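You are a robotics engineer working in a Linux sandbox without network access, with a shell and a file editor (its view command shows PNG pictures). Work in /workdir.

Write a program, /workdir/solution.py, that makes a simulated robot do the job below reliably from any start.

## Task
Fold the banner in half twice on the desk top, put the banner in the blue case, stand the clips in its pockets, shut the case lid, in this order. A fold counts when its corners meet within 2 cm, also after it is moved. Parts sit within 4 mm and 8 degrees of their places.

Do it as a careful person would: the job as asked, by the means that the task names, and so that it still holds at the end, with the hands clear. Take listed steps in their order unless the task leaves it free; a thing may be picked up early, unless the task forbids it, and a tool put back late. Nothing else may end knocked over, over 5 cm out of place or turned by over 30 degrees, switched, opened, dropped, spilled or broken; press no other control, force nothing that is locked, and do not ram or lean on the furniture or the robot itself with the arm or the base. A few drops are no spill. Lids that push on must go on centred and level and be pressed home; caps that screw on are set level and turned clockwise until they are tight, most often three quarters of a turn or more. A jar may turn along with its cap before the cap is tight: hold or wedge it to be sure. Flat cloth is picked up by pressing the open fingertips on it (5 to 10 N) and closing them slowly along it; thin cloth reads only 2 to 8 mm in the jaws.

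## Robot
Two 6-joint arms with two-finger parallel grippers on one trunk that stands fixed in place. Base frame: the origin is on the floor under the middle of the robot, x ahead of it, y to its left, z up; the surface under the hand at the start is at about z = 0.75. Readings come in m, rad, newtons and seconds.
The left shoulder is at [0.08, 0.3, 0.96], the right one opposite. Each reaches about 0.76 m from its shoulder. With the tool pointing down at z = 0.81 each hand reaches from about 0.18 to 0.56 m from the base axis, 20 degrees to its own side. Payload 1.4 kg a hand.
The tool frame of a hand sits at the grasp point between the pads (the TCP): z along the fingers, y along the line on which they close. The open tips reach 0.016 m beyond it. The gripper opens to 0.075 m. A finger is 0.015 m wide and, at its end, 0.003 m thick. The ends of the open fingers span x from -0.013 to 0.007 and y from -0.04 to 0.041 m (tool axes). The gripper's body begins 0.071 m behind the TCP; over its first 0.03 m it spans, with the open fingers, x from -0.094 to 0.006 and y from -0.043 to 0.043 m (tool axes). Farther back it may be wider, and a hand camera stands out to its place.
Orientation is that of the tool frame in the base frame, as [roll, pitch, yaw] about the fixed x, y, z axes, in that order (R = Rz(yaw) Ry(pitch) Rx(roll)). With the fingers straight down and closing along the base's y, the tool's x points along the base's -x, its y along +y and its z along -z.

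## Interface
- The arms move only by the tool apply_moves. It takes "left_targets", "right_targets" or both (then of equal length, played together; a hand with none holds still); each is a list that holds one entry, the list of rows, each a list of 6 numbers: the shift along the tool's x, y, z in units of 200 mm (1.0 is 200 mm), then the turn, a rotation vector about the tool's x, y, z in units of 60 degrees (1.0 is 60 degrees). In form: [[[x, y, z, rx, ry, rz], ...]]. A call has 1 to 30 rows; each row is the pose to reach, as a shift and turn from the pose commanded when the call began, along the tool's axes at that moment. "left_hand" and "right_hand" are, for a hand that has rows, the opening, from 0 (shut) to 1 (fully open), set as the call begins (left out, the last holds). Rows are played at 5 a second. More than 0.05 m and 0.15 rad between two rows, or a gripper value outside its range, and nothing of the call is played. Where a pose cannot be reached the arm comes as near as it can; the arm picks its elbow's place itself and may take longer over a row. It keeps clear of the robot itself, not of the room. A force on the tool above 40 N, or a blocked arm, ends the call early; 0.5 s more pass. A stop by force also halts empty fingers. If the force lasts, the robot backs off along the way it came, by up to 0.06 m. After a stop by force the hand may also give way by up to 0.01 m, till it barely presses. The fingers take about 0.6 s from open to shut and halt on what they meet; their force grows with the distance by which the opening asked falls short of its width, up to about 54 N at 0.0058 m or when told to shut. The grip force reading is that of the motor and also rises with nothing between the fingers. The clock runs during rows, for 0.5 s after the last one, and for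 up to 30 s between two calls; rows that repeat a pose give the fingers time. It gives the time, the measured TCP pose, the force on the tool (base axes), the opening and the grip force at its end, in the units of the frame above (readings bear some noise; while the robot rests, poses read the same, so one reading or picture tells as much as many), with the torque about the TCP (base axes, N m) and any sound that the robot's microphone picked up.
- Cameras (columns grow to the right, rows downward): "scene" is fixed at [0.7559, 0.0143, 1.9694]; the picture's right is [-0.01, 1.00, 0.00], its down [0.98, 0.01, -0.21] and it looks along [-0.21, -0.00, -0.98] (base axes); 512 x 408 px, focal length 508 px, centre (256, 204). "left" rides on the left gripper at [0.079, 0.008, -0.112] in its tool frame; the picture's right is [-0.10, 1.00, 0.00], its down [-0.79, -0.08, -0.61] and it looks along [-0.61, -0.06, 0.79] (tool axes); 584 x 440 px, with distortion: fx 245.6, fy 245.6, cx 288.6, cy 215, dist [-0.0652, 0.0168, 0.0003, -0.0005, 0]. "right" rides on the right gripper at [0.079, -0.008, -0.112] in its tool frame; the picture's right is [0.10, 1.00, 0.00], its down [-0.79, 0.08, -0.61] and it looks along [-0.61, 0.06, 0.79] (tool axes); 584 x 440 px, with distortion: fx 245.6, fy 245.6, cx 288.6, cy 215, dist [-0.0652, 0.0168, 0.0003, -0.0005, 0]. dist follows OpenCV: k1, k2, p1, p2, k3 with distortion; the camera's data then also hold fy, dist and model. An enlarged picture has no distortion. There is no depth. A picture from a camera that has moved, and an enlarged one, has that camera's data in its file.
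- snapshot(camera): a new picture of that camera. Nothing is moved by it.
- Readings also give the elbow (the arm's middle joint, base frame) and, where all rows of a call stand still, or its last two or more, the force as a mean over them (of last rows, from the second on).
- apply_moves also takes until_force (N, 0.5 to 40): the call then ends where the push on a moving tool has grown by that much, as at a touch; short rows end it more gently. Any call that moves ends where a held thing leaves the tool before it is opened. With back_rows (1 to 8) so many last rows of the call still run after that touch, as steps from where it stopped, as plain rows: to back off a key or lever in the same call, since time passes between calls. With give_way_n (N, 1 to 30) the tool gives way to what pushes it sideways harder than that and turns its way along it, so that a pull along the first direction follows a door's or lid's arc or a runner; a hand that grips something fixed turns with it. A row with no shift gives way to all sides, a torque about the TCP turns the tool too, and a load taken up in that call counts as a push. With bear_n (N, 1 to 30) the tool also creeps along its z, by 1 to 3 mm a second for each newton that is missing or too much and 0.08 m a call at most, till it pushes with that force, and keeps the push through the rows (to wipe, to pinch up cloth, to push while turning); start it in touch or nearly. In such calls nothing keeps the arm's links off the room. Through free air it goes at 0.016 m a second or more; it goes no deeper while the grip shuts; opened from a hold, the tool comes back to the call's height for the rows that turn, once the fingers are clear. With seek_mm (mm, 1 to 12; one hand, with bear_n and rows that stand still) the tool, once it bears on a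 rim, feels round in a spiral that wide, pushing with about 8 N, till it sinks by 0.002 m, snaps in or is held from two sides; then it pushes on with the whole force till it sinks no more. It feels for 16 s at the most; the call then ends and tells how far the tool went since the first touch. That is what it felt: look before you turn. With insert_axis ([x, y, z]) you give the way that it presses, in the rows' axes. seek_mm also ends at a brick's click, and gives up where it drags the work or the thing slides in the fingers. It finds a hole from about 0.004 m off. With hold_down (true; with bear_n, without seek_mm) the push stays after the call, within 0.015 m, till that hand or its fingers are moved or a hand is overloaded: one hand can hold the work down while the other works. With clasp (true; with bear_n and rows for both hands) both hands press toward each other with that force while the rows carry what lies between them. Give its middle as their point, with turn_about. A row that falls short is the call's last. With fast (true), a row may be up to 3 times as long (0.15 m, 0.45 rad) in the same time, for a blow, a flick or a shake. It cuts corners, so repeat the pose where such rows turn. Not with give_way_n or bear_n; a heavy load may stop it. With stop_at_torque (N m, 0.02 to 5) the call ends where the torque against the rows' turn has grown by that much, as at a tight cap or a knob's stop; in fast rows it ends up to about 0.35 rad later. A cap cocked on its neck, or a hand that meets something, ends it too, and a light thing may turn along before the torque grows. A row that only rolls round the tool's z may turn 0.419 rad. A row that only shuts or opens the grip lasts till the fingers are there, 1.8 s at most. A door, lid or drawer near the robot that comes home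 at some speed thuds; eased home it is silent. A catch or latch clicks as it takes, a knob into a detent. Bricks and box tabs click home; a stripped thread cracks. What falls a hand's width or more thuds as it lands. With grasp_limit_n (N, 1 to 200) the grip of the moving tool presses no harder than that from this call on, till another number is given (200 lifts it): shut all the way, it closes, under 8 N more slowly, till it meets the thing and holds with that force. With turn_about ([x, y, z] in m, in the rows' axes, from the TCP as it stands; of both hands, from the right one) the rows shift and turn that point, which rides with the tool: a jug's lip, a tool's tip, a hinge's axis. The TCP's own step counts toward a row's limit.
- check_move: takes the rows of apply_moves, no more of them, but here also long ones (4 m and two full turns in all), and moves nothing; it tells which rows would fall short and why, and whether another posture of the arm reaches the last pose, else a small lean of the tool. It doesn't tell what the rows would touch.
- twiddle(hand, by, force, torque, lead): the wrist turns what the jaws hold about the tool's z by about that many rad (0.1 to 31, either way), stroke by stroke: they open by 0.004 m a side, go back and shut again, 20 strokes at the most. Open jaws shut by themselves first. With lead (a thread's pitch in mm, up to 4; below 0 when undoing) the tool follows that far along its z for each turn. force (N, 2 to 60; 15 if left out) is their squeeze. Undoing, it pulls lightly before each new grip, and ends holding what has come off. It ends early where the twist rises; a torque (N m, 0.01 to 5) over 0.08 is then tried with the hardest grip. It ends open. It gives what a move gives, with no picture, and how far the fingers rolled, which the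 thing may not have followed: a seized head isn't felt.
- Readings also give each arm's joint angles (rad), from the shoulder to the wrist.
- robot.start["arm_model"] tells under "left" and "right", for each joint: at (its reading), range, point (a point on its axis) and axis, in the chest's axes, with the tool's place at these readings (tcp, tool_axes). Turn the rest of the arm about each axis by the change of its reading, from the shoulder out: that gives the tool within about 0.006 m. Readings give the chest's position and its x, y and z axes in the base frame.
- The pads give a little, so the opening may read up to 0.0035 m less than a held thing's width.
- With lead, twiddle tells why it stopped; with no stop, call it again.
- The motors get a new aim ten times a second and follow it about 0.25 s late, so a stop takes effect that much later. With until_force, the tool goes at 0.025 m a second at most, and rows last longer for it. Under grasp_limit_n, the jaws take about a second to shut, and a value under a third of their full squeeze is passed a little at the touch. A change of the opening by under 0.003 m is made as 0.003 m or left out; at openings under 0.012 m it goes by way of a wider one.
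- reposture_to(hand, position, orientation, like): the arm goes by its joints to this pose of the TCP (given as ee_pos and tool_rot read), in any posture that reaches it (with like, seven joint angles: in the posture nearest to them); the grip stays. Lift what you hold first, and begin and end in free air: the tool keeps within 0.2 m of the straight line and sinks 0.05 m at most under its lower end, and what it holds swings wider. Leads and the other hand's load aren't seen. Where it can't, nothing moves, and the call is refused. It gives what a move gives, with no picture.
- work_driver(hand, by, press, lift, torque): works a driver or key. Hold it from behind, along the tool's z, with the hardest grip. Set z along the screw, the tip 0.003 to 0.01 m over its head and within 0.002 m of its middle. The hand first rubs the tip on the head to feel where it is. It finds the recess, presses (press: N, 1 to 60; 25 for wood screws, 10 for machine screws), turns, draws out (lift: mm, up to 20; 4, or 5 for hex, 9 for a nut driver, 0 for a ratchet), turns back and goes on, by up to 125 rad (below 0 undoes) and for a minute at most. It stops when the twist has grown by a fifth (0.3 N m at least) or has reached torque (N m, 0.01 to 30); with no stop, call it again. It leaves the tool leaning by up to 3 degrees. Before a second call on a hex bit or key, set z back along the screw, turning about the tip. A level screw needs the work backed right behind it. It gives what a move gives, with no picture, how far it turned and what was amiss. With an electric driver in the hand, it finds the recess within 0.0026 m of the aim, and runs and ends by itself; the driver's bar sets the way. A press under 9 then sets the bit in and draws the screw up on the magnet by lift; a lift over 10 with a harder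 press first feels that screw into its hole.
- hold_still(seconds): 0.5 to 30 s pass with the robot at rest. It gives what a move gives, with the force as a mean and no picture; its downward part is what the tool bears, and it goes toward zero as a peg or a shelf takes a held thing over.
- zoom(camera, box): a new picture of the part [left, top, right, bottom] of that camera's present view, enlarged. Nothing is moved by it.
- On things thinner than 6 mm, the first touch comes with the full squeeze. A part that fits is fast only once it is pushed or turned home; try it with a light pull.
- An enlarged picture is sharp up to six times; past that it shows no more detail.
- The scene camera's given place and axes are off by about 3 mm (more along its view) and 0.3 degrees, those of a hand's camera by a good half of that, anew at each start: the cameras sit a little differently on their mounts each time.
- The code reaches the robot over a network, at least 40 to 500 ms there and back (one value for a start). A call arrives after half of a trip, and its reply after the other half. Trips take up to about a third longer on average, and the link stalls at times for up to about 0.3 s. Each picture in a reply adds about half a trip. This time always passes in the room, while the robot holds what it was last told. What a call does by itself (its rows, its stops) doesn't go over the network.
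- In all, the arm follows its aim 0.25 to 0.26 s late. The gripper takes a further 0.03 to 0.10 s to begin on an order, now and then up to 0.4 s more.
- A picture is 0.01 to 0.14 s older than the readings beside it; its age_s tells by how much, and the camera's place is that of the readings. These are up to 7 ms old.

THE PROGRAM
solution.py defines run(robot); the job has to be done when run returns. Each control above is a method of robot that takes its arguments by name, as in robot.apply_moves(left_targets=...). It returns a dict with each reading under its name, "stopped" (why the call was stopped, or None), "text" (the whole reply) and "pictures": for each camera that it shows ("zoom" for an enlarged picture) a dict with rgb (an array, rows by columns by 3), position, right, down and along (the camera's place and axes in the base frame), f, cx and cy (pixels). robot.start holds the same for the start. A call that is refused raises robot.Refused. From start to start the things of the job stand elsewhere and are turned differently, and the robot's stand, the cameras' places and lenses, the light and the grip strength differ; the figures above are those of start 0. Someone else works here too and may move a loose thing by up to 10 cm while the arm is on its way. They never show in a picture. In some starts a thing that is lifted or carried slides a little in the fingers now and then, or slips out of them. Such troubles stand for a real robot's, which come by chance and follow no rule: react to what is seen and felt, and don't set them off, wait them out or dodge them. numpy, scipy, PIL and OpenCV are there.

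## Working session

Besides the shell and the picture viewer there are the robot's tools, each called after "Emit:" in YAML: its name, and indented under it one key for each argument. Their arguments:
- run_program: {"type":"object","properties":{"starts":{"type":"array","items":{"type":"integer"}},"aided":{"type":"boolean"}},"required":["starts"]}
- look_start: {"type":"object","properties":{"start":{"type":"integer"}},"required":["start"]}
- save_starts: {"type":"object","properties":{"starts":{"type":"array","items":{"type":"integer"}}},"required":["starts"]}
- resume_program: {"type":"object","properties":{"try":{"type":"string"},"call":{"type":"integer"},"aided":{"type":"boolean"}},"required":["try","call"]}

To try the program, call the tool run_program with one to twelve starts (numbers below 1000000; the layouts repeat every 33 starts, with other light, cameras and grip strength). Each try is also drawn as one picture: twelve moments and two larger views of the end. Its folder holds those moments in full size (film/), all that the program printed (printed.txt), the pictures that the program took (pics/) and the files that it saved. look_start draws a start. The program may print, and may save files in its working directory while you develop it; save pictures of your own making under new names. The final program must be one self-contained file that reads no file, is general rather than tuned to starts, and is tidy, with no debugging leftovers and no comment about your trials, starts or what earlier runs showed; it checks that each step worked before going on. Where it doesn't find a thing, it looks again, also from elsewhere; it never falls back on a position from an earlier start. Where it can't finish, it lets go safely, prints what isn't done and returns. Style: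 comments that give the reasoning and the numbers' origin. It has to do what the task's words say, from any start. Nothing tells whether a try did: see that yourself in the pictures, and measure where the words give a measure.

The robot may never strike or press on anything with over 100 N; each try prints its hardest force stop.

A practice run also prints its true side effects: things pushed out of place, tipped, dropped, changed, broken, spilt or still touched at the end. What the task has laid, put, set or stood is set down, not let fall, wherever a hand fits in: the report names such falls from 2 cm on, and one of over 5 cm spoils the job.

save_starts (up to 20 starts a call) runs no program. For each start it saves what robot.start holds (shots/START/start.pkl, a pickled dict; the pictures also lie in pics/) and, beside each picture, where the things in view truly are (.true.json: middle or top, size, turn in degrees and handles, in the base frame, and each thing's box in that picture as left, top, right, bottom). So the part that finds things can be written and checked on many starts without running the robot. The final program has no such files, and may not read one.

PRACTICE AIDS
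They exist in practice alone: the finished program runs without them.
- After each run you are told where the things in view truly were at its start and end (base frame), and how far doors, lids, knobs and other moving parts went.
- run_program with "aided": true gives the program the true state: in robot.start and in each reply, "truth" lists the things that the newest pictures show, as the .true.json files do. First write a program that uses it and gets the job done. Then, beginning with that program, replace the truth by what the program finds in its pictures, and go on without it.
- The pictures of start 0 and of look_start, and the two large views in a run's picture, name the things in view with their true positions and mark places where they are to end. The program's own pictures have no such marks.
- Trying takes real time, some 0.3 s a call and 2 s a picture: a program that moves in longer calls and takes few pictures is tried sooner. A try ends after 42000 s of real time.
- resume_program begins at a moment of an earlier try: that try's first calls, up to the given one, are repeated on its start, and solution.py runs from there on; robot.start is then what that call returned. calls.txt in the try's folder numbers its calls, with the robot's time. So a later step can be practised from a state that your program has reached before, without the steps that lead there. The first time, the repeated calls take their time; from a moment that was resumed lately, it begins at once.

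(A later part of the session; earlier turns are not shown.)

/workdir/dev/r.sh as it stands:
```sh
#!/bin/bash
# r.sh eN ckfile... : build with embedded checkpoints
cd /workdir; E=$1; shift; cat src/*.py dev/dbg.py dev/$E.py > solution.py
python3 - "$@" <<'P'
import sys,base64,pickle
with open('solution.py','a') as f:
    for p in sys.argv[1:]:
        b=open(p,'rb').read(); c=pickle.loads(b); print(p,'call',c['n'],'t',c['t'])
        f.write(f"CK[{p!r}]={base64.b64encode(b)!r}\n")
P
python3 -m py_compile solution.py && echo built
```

```bash
cd /workdir; for n in 4 24; do sed -n '/checkpoint cal/,$p' runs/013_start$n/log.txt | cut -c1-230; done; sed -n '/checkpoint cal/,$p' runs/013_start14/log.txt | grep -v true | cut -c1-260 | head -60
```

```text
[22.4|57] checkpoint cal 18
[30.4|76] tab r [ 0.681 -0.462  1.06 ] err [ 1  1 -1] [0 0 0] F [-5.2, 1.3, 0.5] gap 0.0599 
[33.4|87] arc r [ 0.526 -0.464  1.056] err [ 1 -1 -1] [0 0 0] F [6.8, -2.2, 4.4] gap 0.0599 
[33.4|88] [('banner case', None, None), ('case lid', 71.0, [0.574, -0.465, 0.922]), ('blue case', None, [0.485, -0.465, 0.772])]
[36.5|98] arc r [ 0.4   -0.464  0.968] err [ 1 -1  2] [-1  0  0] F [4.7, -0.6, 0.9] gap 0.0599 
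[36.5|99] [('banner case', None, None), ('case lid', 38.0, [0.512, -0.465, 0.879]), ('blue case', None, [0.485, -0.465, 0.772])]
[39.6|109] arc r [ 0.344 -0.464  0.817] err [-3  0 -2] [0 1 0] F [-6.6, 2.6, 0.3] gap 0.0599 
[39.6|110] [('banner case', None, None), ('case lid', 2.9, [0.483, -0.465, 0.804]), ('blue case', None, [0.485, -0.465, 0.772])]
[45.4|124] lid press -0.01 [-0.6  2.6 10.4] [-0.5, -0.2, 2.2]  []
[46.4|127] lid press 0.0 [-0.9  2.4  7.6] [-1.0, 0.5, 6.4]  []
[47.4|130] lid press 0.01 [-0.7  2.3 -0.9] [0.4, 0.7, 8.6]  []
[50.5|139] [{'name': 'case lid', 'centre': [0.483, -0.465, 0.797], 'handles': [[0.347, -0.465, 0.797]], 'moves': 'turns', 'axis': [0.0, 1.0, 0.0], 'pivot': [0.616, -0.465, 0.796], 'now': -0.0, 'shut_open': [0.0, 105.0]}]
[22.8|57] checkpoint cal 18
[31.5|80] tab r [ 0.593 -0.162  1.062] err [ 2 -1  0] [1 0 0] F [4.0, 0.6, 1.8] gap 0.0599 
[34.5|93] arc r [ 0.438 -0.16   1.058] err [4 1 1] [ 0 -1  0] F [5.3, 2.9, 2.6] gap 0.06 
[34.5|94] [('banner case', None, None), ('case lid', 70.6, [0.473, -0.165, 0.922]), ('blue case', None, [0.385, -0.165, 0.772])]
[34.5|103] STOP apply_moves stopped in row 9 (right hand): the held thing left the tool; the commanded pose is now the measured one
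[38.0|103] arc r [ 0.334 -0.163  0.996] err [0 0 0] [0 0 0] F [0.3, -0.1, 1.2] gap 0.0374 stopped in row 9 (right hand): the held thing left the tool; the commanded pose is now the
[38.0|105] [('banner case', None, None), ('case lid', 2.6, [0.383, -0.165, 0.803]), ('blue case', None, [0.385, -0.165, 0.772])]
[41.3|111] arc r [ 0.254 -0.163  0.82 ] err [-2 -1  0] [-1  0  0] F [-1.0, 0.2, 2.3] gap 0.0 
[41.3|113] [('banner case', None, None), ('case lid', -0.0, [0.383, -0.165, 0.797]), ('blue case', None, [0.385, -0.165, 0.772])]
[46.8|126] lid press -0.01 [-0.9 -1.2  9. ] [0.0, 0.9, 1.9]  []
[47.8|128] lid press 0.0 [-2.6 -2.1  1.1] [-0.4, 0.5, 5.3]  []
[48.8|132] lid press 0.01 [-2.7 -2.1  0.8] [-0.8, -0.1, 13.2]  []
[49.8|135] lid press 0.02 [-2.7 -2.2  0.6] [-2.8, -3.2, 22.0]  []
[50.8|138] lid press 0.03 [-3.7 -2.5 -1.4] [-0.5, -2.4, 28.8]  []
[51.8|141] lid press 0.04 [-6.  -3.3 -3. ] [-1.7, -3.1, 36.1]  []
[51.8|144] STOP apply_moves stopped in row 2 (right hand): the force on the tool passed its limit at 44 N (the readings are from after the stop); the commanded pose is now the measured one
[52.9|144] lid press 0.05 [-2.9 -1.2  1. ] [0.1, -1.2, 2.0]  []
[56.1|154] [{'name': 'case lid', 'centre': [0.383, -0.165, 0.797], 'handles': [[0.247, -0.165, 0.797]], 'moves': 'turns', 'axis': [0.0, 1.0, 0.0], 'pivot': [0.516, -0.165, 0.796], 'now': -0.0, 'shut_open': [0.0, 105.0]}]
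[22.2|58] checkpoint cal 18
[22.2|60] clips [(array([0.75 , 0.289]), 138, np.float64(0.69)), (array([0.496, 0.299]), 68, np.float64(0.55)), (array([0.525, 0.362]), 67, np.float64(0.43)), (array([0.318, 0.385]), 59, np.float64(0.69))]
[24.7|66] sight l [10.  1.] 58 foot -1.1 1.0
[27.3|71] pick l [0.328 0.386] yaw 58 tilt 0.0 twist 0.0 off [-4.4  0.   0.6]
[28.9|75] gap 0.0245
[34.2|95] put l [0.31 0.03] off [-4.9  0.4  1.6] [-1.4, -0.3, 6.4]
[42.8|115] sight r [-12.  13.] 59 foot -4.5 1.0
[45.4|120] pick r [0.298 0.043] yaw 59 tilt 0 twist 3.1 off [ 0.4 -0.6 -0.1]
[47.0|125] gap 0.0244
[50.8|140] aim seat [-0.8 -0.3 30.4] [-0.  -0.3  0. ] 0.77 case [3.6 3.  0.6] [ 0.2  0.1 -0.2] 0.98 off [-1.1  1.7 48.9] [-0.3  0.7 -0.7]
[55.5|157] aim seat [ 0.3 -0.5 29.3] [-0.2 -0.9 -0.1] 0.65 case [ 4.1  3.6 -0.5] [ 1.1 -0.2  0.1] 0.9 off [ 0.8  1.5 25.6] [ 0.3 -0.4  0.5]
[59.9|173] aim seat [-0.1 -0.4 29.4] [ 0.4 -1.6 -0.3] 0.64 case [ 3.5  2.8 -0.7] [ 0.6  0.1 -0.3] 0.87 off [-1.4 -0.  13.7] [-0.9  1.   0. ]
[63.4|186] aim seat [ 1.000e-01 -4.000e-01  1.512e+02] [ 0.4 -1.6 -0.3] 0.0 case [4.9 4.7 1.6] [ 0.4 -0.1 -0.2] 0.89 off [   5.1    4.4 -116. ] [ 0.3 -0.9  0.3]
[63.4|186] high -116.1 [-1.9, 0.0, 9.2]
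[67.8|200] clips [(array([ 0.324, -0.413]), 75, np.float64(0.8)), (array([0.75 , 0.289]), 138, np.float64(0.73)), (array([0.501, 0.299]), 74, np.float64(0.49)), (array([0.526, 0.363]), 73, np.float64(0.41))]
[70.4|206] sight l [ 5. -4.] 78 foot -1.5 1.0
[73.0|211] pick l [0.506 0.295] yaw 78 tilt 0.0 twist 0.0 off [0.9 1.1 1.7]
[74.5|215] gap 0.0244
[79.7|232] put l [0.31 0.03] off [-4.   2.5  1.1] [-0.4, 0.3, 5.3]
[88.3|251] sight r [-8. 19.] 58 foot -4.5 1.0
[90.5|257] sight r [-2. -0.] 59 foot -2.4 1.0
[93.0|262] pick r [0.3   0.048] yaw 59 tilt 0 twist 0.0 off [-0.6 -0.6  1.6]
[94.6|266] gap 0.0244
[98.4|279] aim seat [-2.3  0.3 32.5] [ 0.  -0.3 -2. ] 0.55 case [3.6 2.1 0.6] [ 0.4  0.2 -0.2] 0.93 off [-0.6 -5.2 47.2] [-0.9  1.1  1.4]
[103.3|293] aim seat [-1.9 -0.1 33.2] [-0.4 -2.1 -1.4] 0.64 case [ 4.   2.6 -0.1] [ 0.3  0.1 -0.2] 0.84 off [-4.   2.3 21.2] [-1.7  0.1 -0.4]
[107.7|307] aim seat [-1.5 -0.8 32.4] [-0.3 -1.8  0.2] 0.62 case [4.3 3.6 0.4] [0.2 0.2 0. ] 0.79 off [-2.3  0.7 14.8] [ 0.3  0.3 -1.4]
[112.7|324] aim seat [-2.1 -0.2 33.5] [-0.4 -2.   0.2] 0.77 case [4.2 2.4 1.8] [ 0.3 -0.  -0.2] 0.8 off [-1.6 -0.9  5.8] [ 0.   0.  -0.2]
[112.7|324] high 5.8 [-1.4, -0.4, 14.1]
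[129.7|388] seek inger_gap: 0.0241 right_grasp_force: 32.1 right_joint angles: [-0.424, 0.293, 0.0, 2.309, 0.466, 1.442, 1.129] right_elbow: [0.148, -0.339, 1.2129] right joints allow a turn about the tool's z of: [0.873, -3.491] the right tool went since the 
[129.7|390] aim seat [-2.   0.4 33.4] [-1.  -2.5 -0.8] 0.75 case [4.4 4.  1.7] [ 0.5 -0.1 -0.3] 0.77 off [-2.1 -0.1  7.9] [ 2.7 -3.5  0.2]
[133.8|402] clips [(array([ 0.323, -0.413]), 75, np.float64(0.82)), (array([ 0.33 , -0.352]), 67, np.float64(0.6)), (array([0.75 , 0.289]), 139, np.float64(0.75)), (array([0.524, 0.362]), 73, np.float64(0.74))]
[136.4|409] sight l [11. -3.] 83 foot -1.7 1.0
[139.4|415] pick l [0.534 0.358] yaw 83 tilt 0.0 twist 0.0 off [-0.6 -0.7  2.5]
[140.9|419] gap 0.0244
[145.9|437] put l [0.31 0.03] off [-4.   0.4  0.6] [-0.5, -1.5, 6.5]
[154.5|457] sight r [-9. 16.] 58 foot -2.9 0.96
[157.1|463] pick r [0.301 0.046] yaw 58 tilt 0 twist 3.1 off [ -9.4  -0.5 -13.8]
[158.7|467] gap 0.0246
[161.0|477] aim seat [ 1.2  0.5 28.9] [-0.1 -0.2 -0.1] 0.12 case [ 2.5 -3.8 -0.5] [0.1 0.1 0. ] 0.98 off [-19.5 -12.8  36.5] [-2.8  4.7 -0.9]
[165.8|501] aim seat [ 5.4  0.1 29.1] [-0.3 -0.5  1.3] 0.11 case [-0.4 -5.8  0.3] [-0.2  1.   0.1] 0.97 off [-18.6 -12.3  24.1] [-1.8  3.6 -1.9]
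[167.2|512] STOP apply_moves stopped in row 1 (right hand): the force on the tool passed its limit at 41 N (the readings are from after the stop); the commanded pose is now the measured one
[168.3|514] aim seat [ 5.8  0.3 29.1] [-0.3 -0.4  1.2] 0.06 case [ 2.1 -4.6  0.4] [0.1 0.5 0.2] 0.97 off [-18.2 -12.4  25. ] [-3.9  3.  -1.7]
[171.1|531] STOP apply_moves stopped in row 1 (right hand): the force on the tool passed its limit at 41 N (the readings are from after the stop); the commanded pose is now the measured one
[174.2|542] aim seat [ 5.8  0.4 29.1] [-0.3 -0.4  1.2] 0.04 case [ 3.2 -3.5  6. ] [-0.  -0.1  0.3] 0.96 off [-17.5 -12.3  25. ] [-4.6  3.7  0.3]
[174.2|542] high 24.3 [-3.6, 1.3, 33.6]
[191.2|618] seek p_force: 26.5 right_joint angles: [0.255, 0.19, 0.0, 2.356, 0.543, 1.574, -1.377] right_elbow: [0.1279, -0.2821, 1.2192] right joints allow a turn about the tool's z of: [3.665, -0.524] the right tool went since the first touch: [-0.0004, 0.00
[191.2|620] aim seat [ 7.7  0.6 28.9] [-0.3 -0.5  1.1] 0.07 case [ 2.6 -5.7  0.7] [-0.   0.6  0.1] 0.98 off [-16.5 -11.7  25.5] [-1.9  1.2  1.2]
[196.6|635] clips [(array([ 0.323, -0.413]), 75, np.float64(0.8)), (array([ 0.33 , -0.352]), 67, np.float64(0.6)), (array([ 0.33 , -0.294]), 106, np.float64(0.64)), (array([0.75 , 0.289]), 138, np.float64(0.77))]
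[201.3|646] sight l [ 15. -47.] 123 foot -3.4 0.42
[205.7|658] checkpoint clips 141
[213.7|684] tab r [ 0.627 -0.321  1.053] err [ 9  1 -9] [ 0 -1  0] F [-4.9, 0.8, 2.8] gap 0.0596 
[213.7|698] STOP apply_moves stopped in row 12 (right hand): the held thing left the tool; the commanded pose is now the measured one
[217.9|698] arc r [ 0.465 -0.325  1.043] err [0 0 0] [0 0 0] F [0.3, 0.8, -0.2] gap 0.0322 stopped in row 12 (right hand): the held thing left the tool; the commanded pose is now th
[217.9|699] [('banner case', None, None), ('case lid', 82.6, [0.55, -0.316, 0.928]), ('blue case', None, [0.436, -0.315, 0.772])]
[221.0|706] arc r [ 0.335 -0.32   0.969] err [ 0 -1  3] [0 0 0] F [4.4, 0.6, 0.9] gap 0.0 
[221.0|707] [('banner case', None, None), ('case lid', 82.6, [0.55, -0.316, 0.928]), ('blue case', None, [0.436, -0.315, 0.772])]
[224.2|714] arc r [ 0.281 -0.317  0.818] err [-2  1 -1] [0 0 0] F [-0.8, 0.4, 2.7] gap 0.0 
[224.2|715] [('banner case', None, None), ('case lid', 82.6, [0.55, -0.316, 0.928]), ('blue case', None, [0.436, -0.315, 0.772])]
[229.8|727] lid press -0.01 [-2.1  1.  10.5] [1.0, -0.4, 1.8]  []
[230.7|729] lid press 0.0 [-3.3  1.2  0.7] [-0.1, -0.7, 1.7]  []
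```

```bash
cd /workdir && wc -l src/* dev/*.py && ls runs | tail -30
```

```text
   309 src/10_motion.py
   104 src/20_pictures.py
   132 src/25_fitting.py
    75 src/27_models.py
    90 src/30_bannerview.py
    44 src/35_clipview.py
   124 src/40_eyes.py
    91 src/45_calibration.py
    65 src/48_crew.py
   104 src/50_cloth.py
   100 src/55_spread.py
   167 src/70_clips.py
    46 src/80_lid.py
    21 dev/am.py
    52 dev/base0.py
    45 dev/cm.py
    28 dev/cm2.py
    37 dev/cm3.py
    19 dev/colstat.py
    89 dev/dbg.py
    17 dev/e1.py
    21 dev/e2.py
    21 dev/e3.py
    36 dev/e4.py
    34 dev/e5.py
    41 dev/e6.py
    16 dev/e7.py
     3 dev/e8.py
    52 dev/e9.py
    16 dev/kfit.py
    89 dev/mock.py
    20 dev/poseerr.py
    13 dev/sheet.py
     6 dev/t1.py
    21 dev/t2.py
    17 dev/t3.py
    18 dev/t4.py
    18 dev/tv.py
  2201 total
009_start13
009_start15
009_start17
009_start2
009_start23
009_start7
010_start13
010_start17
010_start25
010_start30
010_start8
011_start13
011_start17
011_start8
012_start15
012_start17
012_start2
012_start7
013_start0
013_start13
013_start14
013_start15
013_start16
013_start17
013_start2
013_start22
013_start24
013_start27
013_start4
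013_start7
```

```bash
cd /workdir && cat src/10_motion.py
```

```text
from copy import copy
from functools import lru_cache
from itertools import permutations, product

import numpy as np
import cv2
from scipy import ndimage
from scipy.optimize import least_squares
from scipy.spatial.transform import Rotation

# ---------------------------------------------------------------------------------------------
# Geometry of the arms
# ---------------------------------------------------------------------------------------------

HANDS = ("left", "right")
SIDE = {"left": 1.0, "right": -1.0}
OTHER = {"left": "right", "right": "left"}
DESK_Z = 0.75
TIP = 0.016  # the fingertips reach this far beyond the TCP
FULL_GAP = 0.075
ROW_TIME, LONGEST_ROW = 0.2, 0.11
UP = np.array([0.0, 0.0, 1.0])
POINTING_DOWN = np.diag([-1.0, 1.0, -1.0])

# Link sizes and joint ranges, read off robot.start["arm_model"].
ARM_ROOT = {hand: np.array([0.06, 0.3 * SIDE[hand]]) for hand in HANDS}
SHOULDER_OUT, SHOULDER_Z = 0.02, 0.96
UPPER_ARM, FOREARM, WRIST_LINK, ELBOW_ZERO = 0.264, 0.2523, 0.074, 0.240
WRIST_TO_TCP = np.array([0.0437, 0.0, 0.1664])
JOINT_LOW = np.array([-2.58, -1.536, 0.30, -1.536, -1.536, -2.059])
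JOINT_HIGH = np.array([2.58, 2.059, 3.054, 1.536, 1.536, 2.059])
# Friction stops each joint short of its command; this is four fifths of that angle, so as not to overshoot.
JOINT_DRAG = np.radians([0.25, 1.0, 0.8, 0.6, 0.35, 0.6])
# Spheres (x, y, z, radius in the tool's axes) round wrist, gripper, fingers and camera, sized from pictures.
HAND_SPHERES = np.array([[-0.044, 0, -0.166, 0.045], [-0.044, 0, -0.115, 0.052], [-0.04, 0.035, -0.07, 0.035],
                         [-0.04, -0.035, -0.07, 0.035], [-0.02, 0.035, -0.03, 0.022], [-0.02, -0.035, -0.03, 0.022],
                         [-0.003, 0.025, 0.004, 0.012], [-0.003, -0.025, 0.004, 0.012], [0.035, 0, -0.125, 0.022],
                         [0.079, 0, -0.112, 0.025]])


class Trouble(Exception):
    """A step failed in a way that the program cannot mend."""


def unit(v):
    return np.asarray(v, float) / (np.linalg.norm(v) + 1e-12)


def norm(v):
    return float(np.linalg.norm(v))


def wrap(angle, period=2 * np.pi):
    return (angle + period / 2) % period - period / 2


def bearing(v):
    return float(np.arctan2(v[1], v[0]))


def heading(angle):
    return np.array([np.cos(angle), np.sin(angle)])


def across(v):
    """The plane vector v turned a quarter turn to the left."""
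    return np.array([-v[1], v[0]])


def at(xy, height):
    """The point this high above the desk."""
    return np.array([xy[0], xy[1], DESK_Z + height])


def turn(rotvec):
    return Rotation.from_rotvec(rotvec).as_matrix()


def turn_between(a, b):
    """Rotation vector, in base axes, that takes orientation a to b."""
    return Rotation.from_matrix(b @ a.T).as_rotvec()


def tool(yaw, tilt=0.0, toward=None):
    """Fingers down, closing across the direction yaw, then swung out by tilt toward a bearing."""
    toward = yaw if toward is None else toward
    axis = np.array([np.sin(toward), -np.cos(toward), 0.0])
    return turn(axis * tilt) @ turn(UP * yaw) @ POINTING_DOWN


def outward(hand, point):
    """The bearing of a point as seen from the arm's first joint."""
    return bearing(np.asarray(point)[:2] - ARM_ROOT[hand])


def joints_for(hand, position, axes):
    """Inverse kinematics: the six joint angles, and by how far (m) the pose is beyond the stretched arm."""
    wrist = position - axes @ WRIST_TO_TCP
    swing = outward(hand, wrist)
    local = turn(-UP * swing) @ axes
    sideways = np.arcsin(np.clip(local[1, 2], -1, 1))
    pitch = np.arctan2(local[0, 2], local[2, 2]) % (2 * np.pi)
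    roll = bearing(((turn([0, pitch, 0]) @ turn([-sideways, 0, 0])).T @ local)[:, 0])
    out = norm(wrist[:2] - ARM_ROOT[hand]) - SHOULDER_OUT - WRIST_LINK * np.sin(pitch)
    up = wrist[2] - SHOULDER_Z - WRIST_LINK * np.cos(pitch)
    span = np.hypot(out, up)
    bend = np.arccos(np.clip((span**2 - UPPER_ARM**2 - FOREARM**2) / (2 * UPPER_ARM * FOREARM), -1, 1))
    shoulder = np.arctan2(out, up) - np.arctan2(FOREARM * np.sin(bend), UPPER_ARM + FOREARM * np.cos(bend))
    elbow = bend + ELBOW_ZERO
    joints = np.array([swing, shoulder, elbow, wrap(pitch - shoulder - elbow), sideways, roll])
    return joints, max(0.0, span - UPPER_ARM - FOREARM)


def pose_for(hand, joints):
    """Forward kinematics."""
    swing, shoulder, elbow, wrist, sideways, roll = joints
    slopes = np.array([shoulder, shoulder + elbow - ELBOW_ZERO, shoulder + elbow + wrist])
    links = np.array([UPPER_ARM, FOREARM, WRIST_LINK])
    centre = np.append(ARM_ROOT[hand] + heading(swing) * (SHOULDER_OUT + links @ np.sin(slopes)),
                       SHOULDER_Z + links @ np.cos(slopes))
    axes = turn(UP * swing) @ turn([0, slopes[2], 0]) @ turn([-sideways, 0, 0]) @ turn(UP * roll)
    return centre + axes @ WRIST_TO_TCP, axes


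def jacobian(hand, joints):
    """Shift and turn of the tool (rows) for each joint (columns)."""
    position, axes = pose_for(hand, joints)
    nudged = [pose_for(hand, joints + 1e-5 * step) for step in np.eye(6)]
    return np.array([np.append(p - position, turn_between(axes, r)) for p, r in nudged]).T / 1e-5


def joint_room(hand, position, axes):
    """How far (rad) the joint nearest to a limit stays from it at this pose; below 0 if out of reach."""
    joints, beyond = joints_for(hand, position, axes)
    return float(np.minimum(joints - JOINT_LOW, JOINT_HIGH - joints).min()) - 10 * beyond


def blend(a, b, share):
    return a[0] + (b[0] - a[0]) * share, turn(turn_between(a[1], b[1]) * share) @ a[1]


def stride(a, b):
    """The distance between two poses; as in a row's limits, 3 rad count as a metre."""
    return max(norm(b[0] - a[0]), norm(turn_between(a[1], b[1])) / 3)


def within_reach(hand, pose):
    """The pose, with the fingers swung outward as far as it takes to keep the joints off their limits."""
    point, axes = pose
    pivot = np.append(-across(heading(outward(hand, point))), 0)
    best, most = pose, -np.inf
    for tilt in np.arange(0, 1.2, 0.03):
        leaning = turn(pivot * tilt) @ axes
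        room = joint_room(hand, point, leaning)
        if room > 0.05:
            return point, leaning
        if room > most + 0.01:
            best, most = (point, leaning), room
    return best


def swung(hand, a, b, share):
    """A pose between a and b on an arc round the arm's root, on which no joint turns the long way round."""
    polar = [np.array([outward(hand, p), norm(p[:2] - ARM_ROOT[hand]), p[2]]) for p, _ in (a, b)]
    swing, radius, z = polar[0] + share * (polar[1] - polar[0])
    joints = [joints_for(hand, *pose)[0] for pose in (a, b)]
    axes = pose_for(hand, joints[0] + share * (joints[1] - joints[0]))[1]
    return np.append(ARM_ROOT[hand] + radius * heading(swing), z), axes


def arm_spheres(hand, pose):
    """Middles and radii of spheres that hold the arm from the elbow on."""
    point, axes = pose
    swing, shoulder, elbow, wrist = joints_for(hand, point, axes)[0][:4]

    def along(slope):
        return np.append(np.sin(slope) * heading(swing), np.cos(slope))

    joint = np.append(ARM_ROOT[hand] + SHOULDER_OUT * heading(swing), SHOULDER_Z) + UPPER_ARM * along(shoulder)
    forearm = joint + np.outer(np.linspace(0, FOREARM, 5), along(shoulder + elbow - ELBOW_ZERO))
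    motor = point - axes @ WRIST_TO_TCP + 0.055 * along(shoulder + elbow + wrist - np.pi / 2)
    middles = np.vstack([forearm, motor, point + HAND_SPHERES[:, :3] @ axes.T])
    return middles, np.concatenate([[0.05] * 5, [0.042], HAND_SPHERES[:, 3]])


def yaw_of(axes):
    """The yaw that tool() was given, for a tool that leans by less than a quarter turn."""
    lean = np.cross(axes[:, 2], -UP)
    return bearing(turn(unit(lean) * np.arccos(np.clip(-axes[2, 2], -1, 1))) @ -axes[:, 0])


def upright(hand, point, yaw=None, room=0.15):
    """The pose at a point with the fingers as near to vertical as the reach allows."""
    point, out = np.array(point, float), outward(hand, point)
    yaw = out if yaw is None else out + np.clip(wrap(yaw - out), -1.8, 1.8)
    poses = [(point, tool(yaw, tilt, out)) for tilt in np.arange(0, 1.6, 0.04)]
    rooms = [min(joint_room(hand, *pose), room) for pose in poses]
    return poses[int(np.argmax(rooms))]


class Arms:
    """Moves the hands to true poses in the base frame, making up for the joints' zero errors and friction."""

    def __init__(self, robot):
        self.robot = robot
        self.state = robot.start
        self.zero_error = {hand: np.zeros(6) for hand in HANDS}
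        self.sent, self.aim, self.lead = {}, {}, {}
        for hand in HANDS:
            self.take_reading_as_aim(hand)

    def reading(self, hand):
        axes = Rotation.from_euler("xyz", self.state[hand + "_tool_rot"]).as_matrix()
        return np.array(self.state[hand + "_ee_pos"]), axes

    def joints(self, hand):
        return joints_for(hand, *self.reading(hand))[0] + self.zero_error[hand]

    def pose(self, hand):
        return pose_for(hand, self.joints(hand))

    def gap(self, hand):
        return self.state[hand + "_finger_gap"]

    def set_zero_error(self, hand, zero_error):
        self.aim[hand] = pose_for(hand, joints_for(hand, *self.aim[hand])[0] + zero_error - self.zero_error[hand])
        self.zero_error[hand] = zero_error

    def take_reading_as_aim(self, hand):
        self.sent[hand], self.aim[hand], self.lead[hand] = self.reading(hand), self.pose(hand), np.zeros(6)

    def _commands(self, hand, poses):
        """The poses to ask for: each joint's command leads by its drag in the direction in which it moves."""
        commands, before = [], joints_for(hand, *self.aim[hand])[0]
        for pose in poses:
            joints, lead = joints_for(hand, *pose)[0], self.lead[hand]
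            self.lead[hand] = np.clip(lead + 3 * (joints - before), np.minimum(lead, -JOINT_DRAG), np.maximum(lead, JOINT_DRAG))
            commands.append(pose_for(hand, np.clip(joints + self.lead[hand] - self.zero_error[hand], JOINT_LOW, JOINT_HIGH)))
            before = joints
        return commands

    def play(self, rows, gaps=None, **options):
        """One call of apply_moves. Returns why it was stopped, if it was."""
        commands = {hand: self._commands(hand, poses) for hand, poses in rows.items()}
        for hand, poses in commands.items():
            origin, axes = self.sent[hand]
            options[hand + "_targets"] = [[
                (axes.T @ (p - origin) / 0.2).tolist() + (axes.T @ turn_between(axes, r) / (np.pi / 3)).tolist()
                for p, r in poses]]
            if max(map(stride, [self.sent[hand]] + poses, poses)) > 0.049:
                options["fast"] = True
        for hand, gap in (gaps or {}).items():
            options[hand + "_hand"] = float(np.clip(gap / FULL_GAP, 0, 1))
        self.state = self.robot.apply_moves(**options)
        for hand, poses in rows.items():
            if self.state["stopped"]:
                self.take_reading_as_aim(hand)
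            else:
                self.sent[hand], self.aim[hand] = commands[hand][-1], poses[-1]
        return self.state["stopped"]

    def follow(self, paths, speed=0.2, gaps=None, wait=0, **options):
        """Move the hands in step through their waypoints; speed is in m/s, or a list with one for each leg."""
        legs = len(next(iter(paths.values())))
        rows = {hand: [] for hand in paths}
        for leg, pace in enumerate(np.broadcast_to(speed, legs)):
            ends = {hand: (path[leg - 1] if leg else self.aim[hand], path[leg]) for hand, path in paths.items()}
            count = max(1, int(np.ceil(max(stride(*pair) for pair in ends.values()) / (ROW_TIME * pace))))
            shares = np.arange(1, count + 1) / count
            if leg == legs - 1 and pace > 0.15:
                shares = np.insert(shares, -1, 1 - 0.25 / count)  # a gentle stop, as the wrist trails
            for hand, pair in ends.items():
                rows[hand] += [within_reach(hand, blend(*pair, share)) for share in shares]
        return self.play_all(rows, gaps, wait, **options)

    def play_all(self, rows, gaps=None, wait=0, **options):
        """Any number of rows; a hand that has fewer waits for the other."""
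        count = max(map(len, rows.values())) + wait
        steps = {hand: [self.aim[hand]] for hand in rows}
        for index in range(count):
            ends = {hand: (steps[hand][-1], poses[min(index, len(poses) - 1)]) for hand, poses in rows.items()}
            parts = 1 + int(max(stride(*pair) for pair in ends.values()) / LONGEST_ROW)
            for hand, pair in ends.items():
                steps[hand] += [blend(*pair, part / parts) for part in range(1, parts + 1)]
        for first in range(1, len(next(iter(steps.values()))), 30):
            stopped = self.play({hand: poses[first:first + 30] for hand, poses in steps.items()}, gaps, **options)
            if stopped:
                return stopped
        return None

    def go(self, hand, *waypoints, gap=None, **options):
        return self.follow({hand: list(waypoints)}, gaps=None if gap is None else {hand: gap}, **options)

    def grip(self, gaps, **options):
        return self.play({hand: [self.aim[hand]] for hand in gaps}, gaps, **options)

    def settle(self, hands, tolerance=0.001, tries=4):
        """Nudge the joints' commands till the hands, which must be free of contact, rest at their aims."""
        for _ in range(tries):
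            off = [hand for hand in hands if stride(self.pose(hand), self.aim[hand]) > tolerance]
            if not off:
                return
            for hand in off:
                miss = joints_for(hand, *self.aim[hand])[0] - self.joints(hand)
                way = np.sign(miss)
                # A joint sticks till its command is a whole drag ahead; what it already has of that counts.
                lead = way * np.maximum(way * (self.lead[hand] + miss), 0.8 * JOINT_DRAG)
                self.lead[hand] = np.where(np.abs(miss) > 0.001, lead, self.lead[hand])
            self.play({hand: [self.aim[hand]] for hand in off})
```

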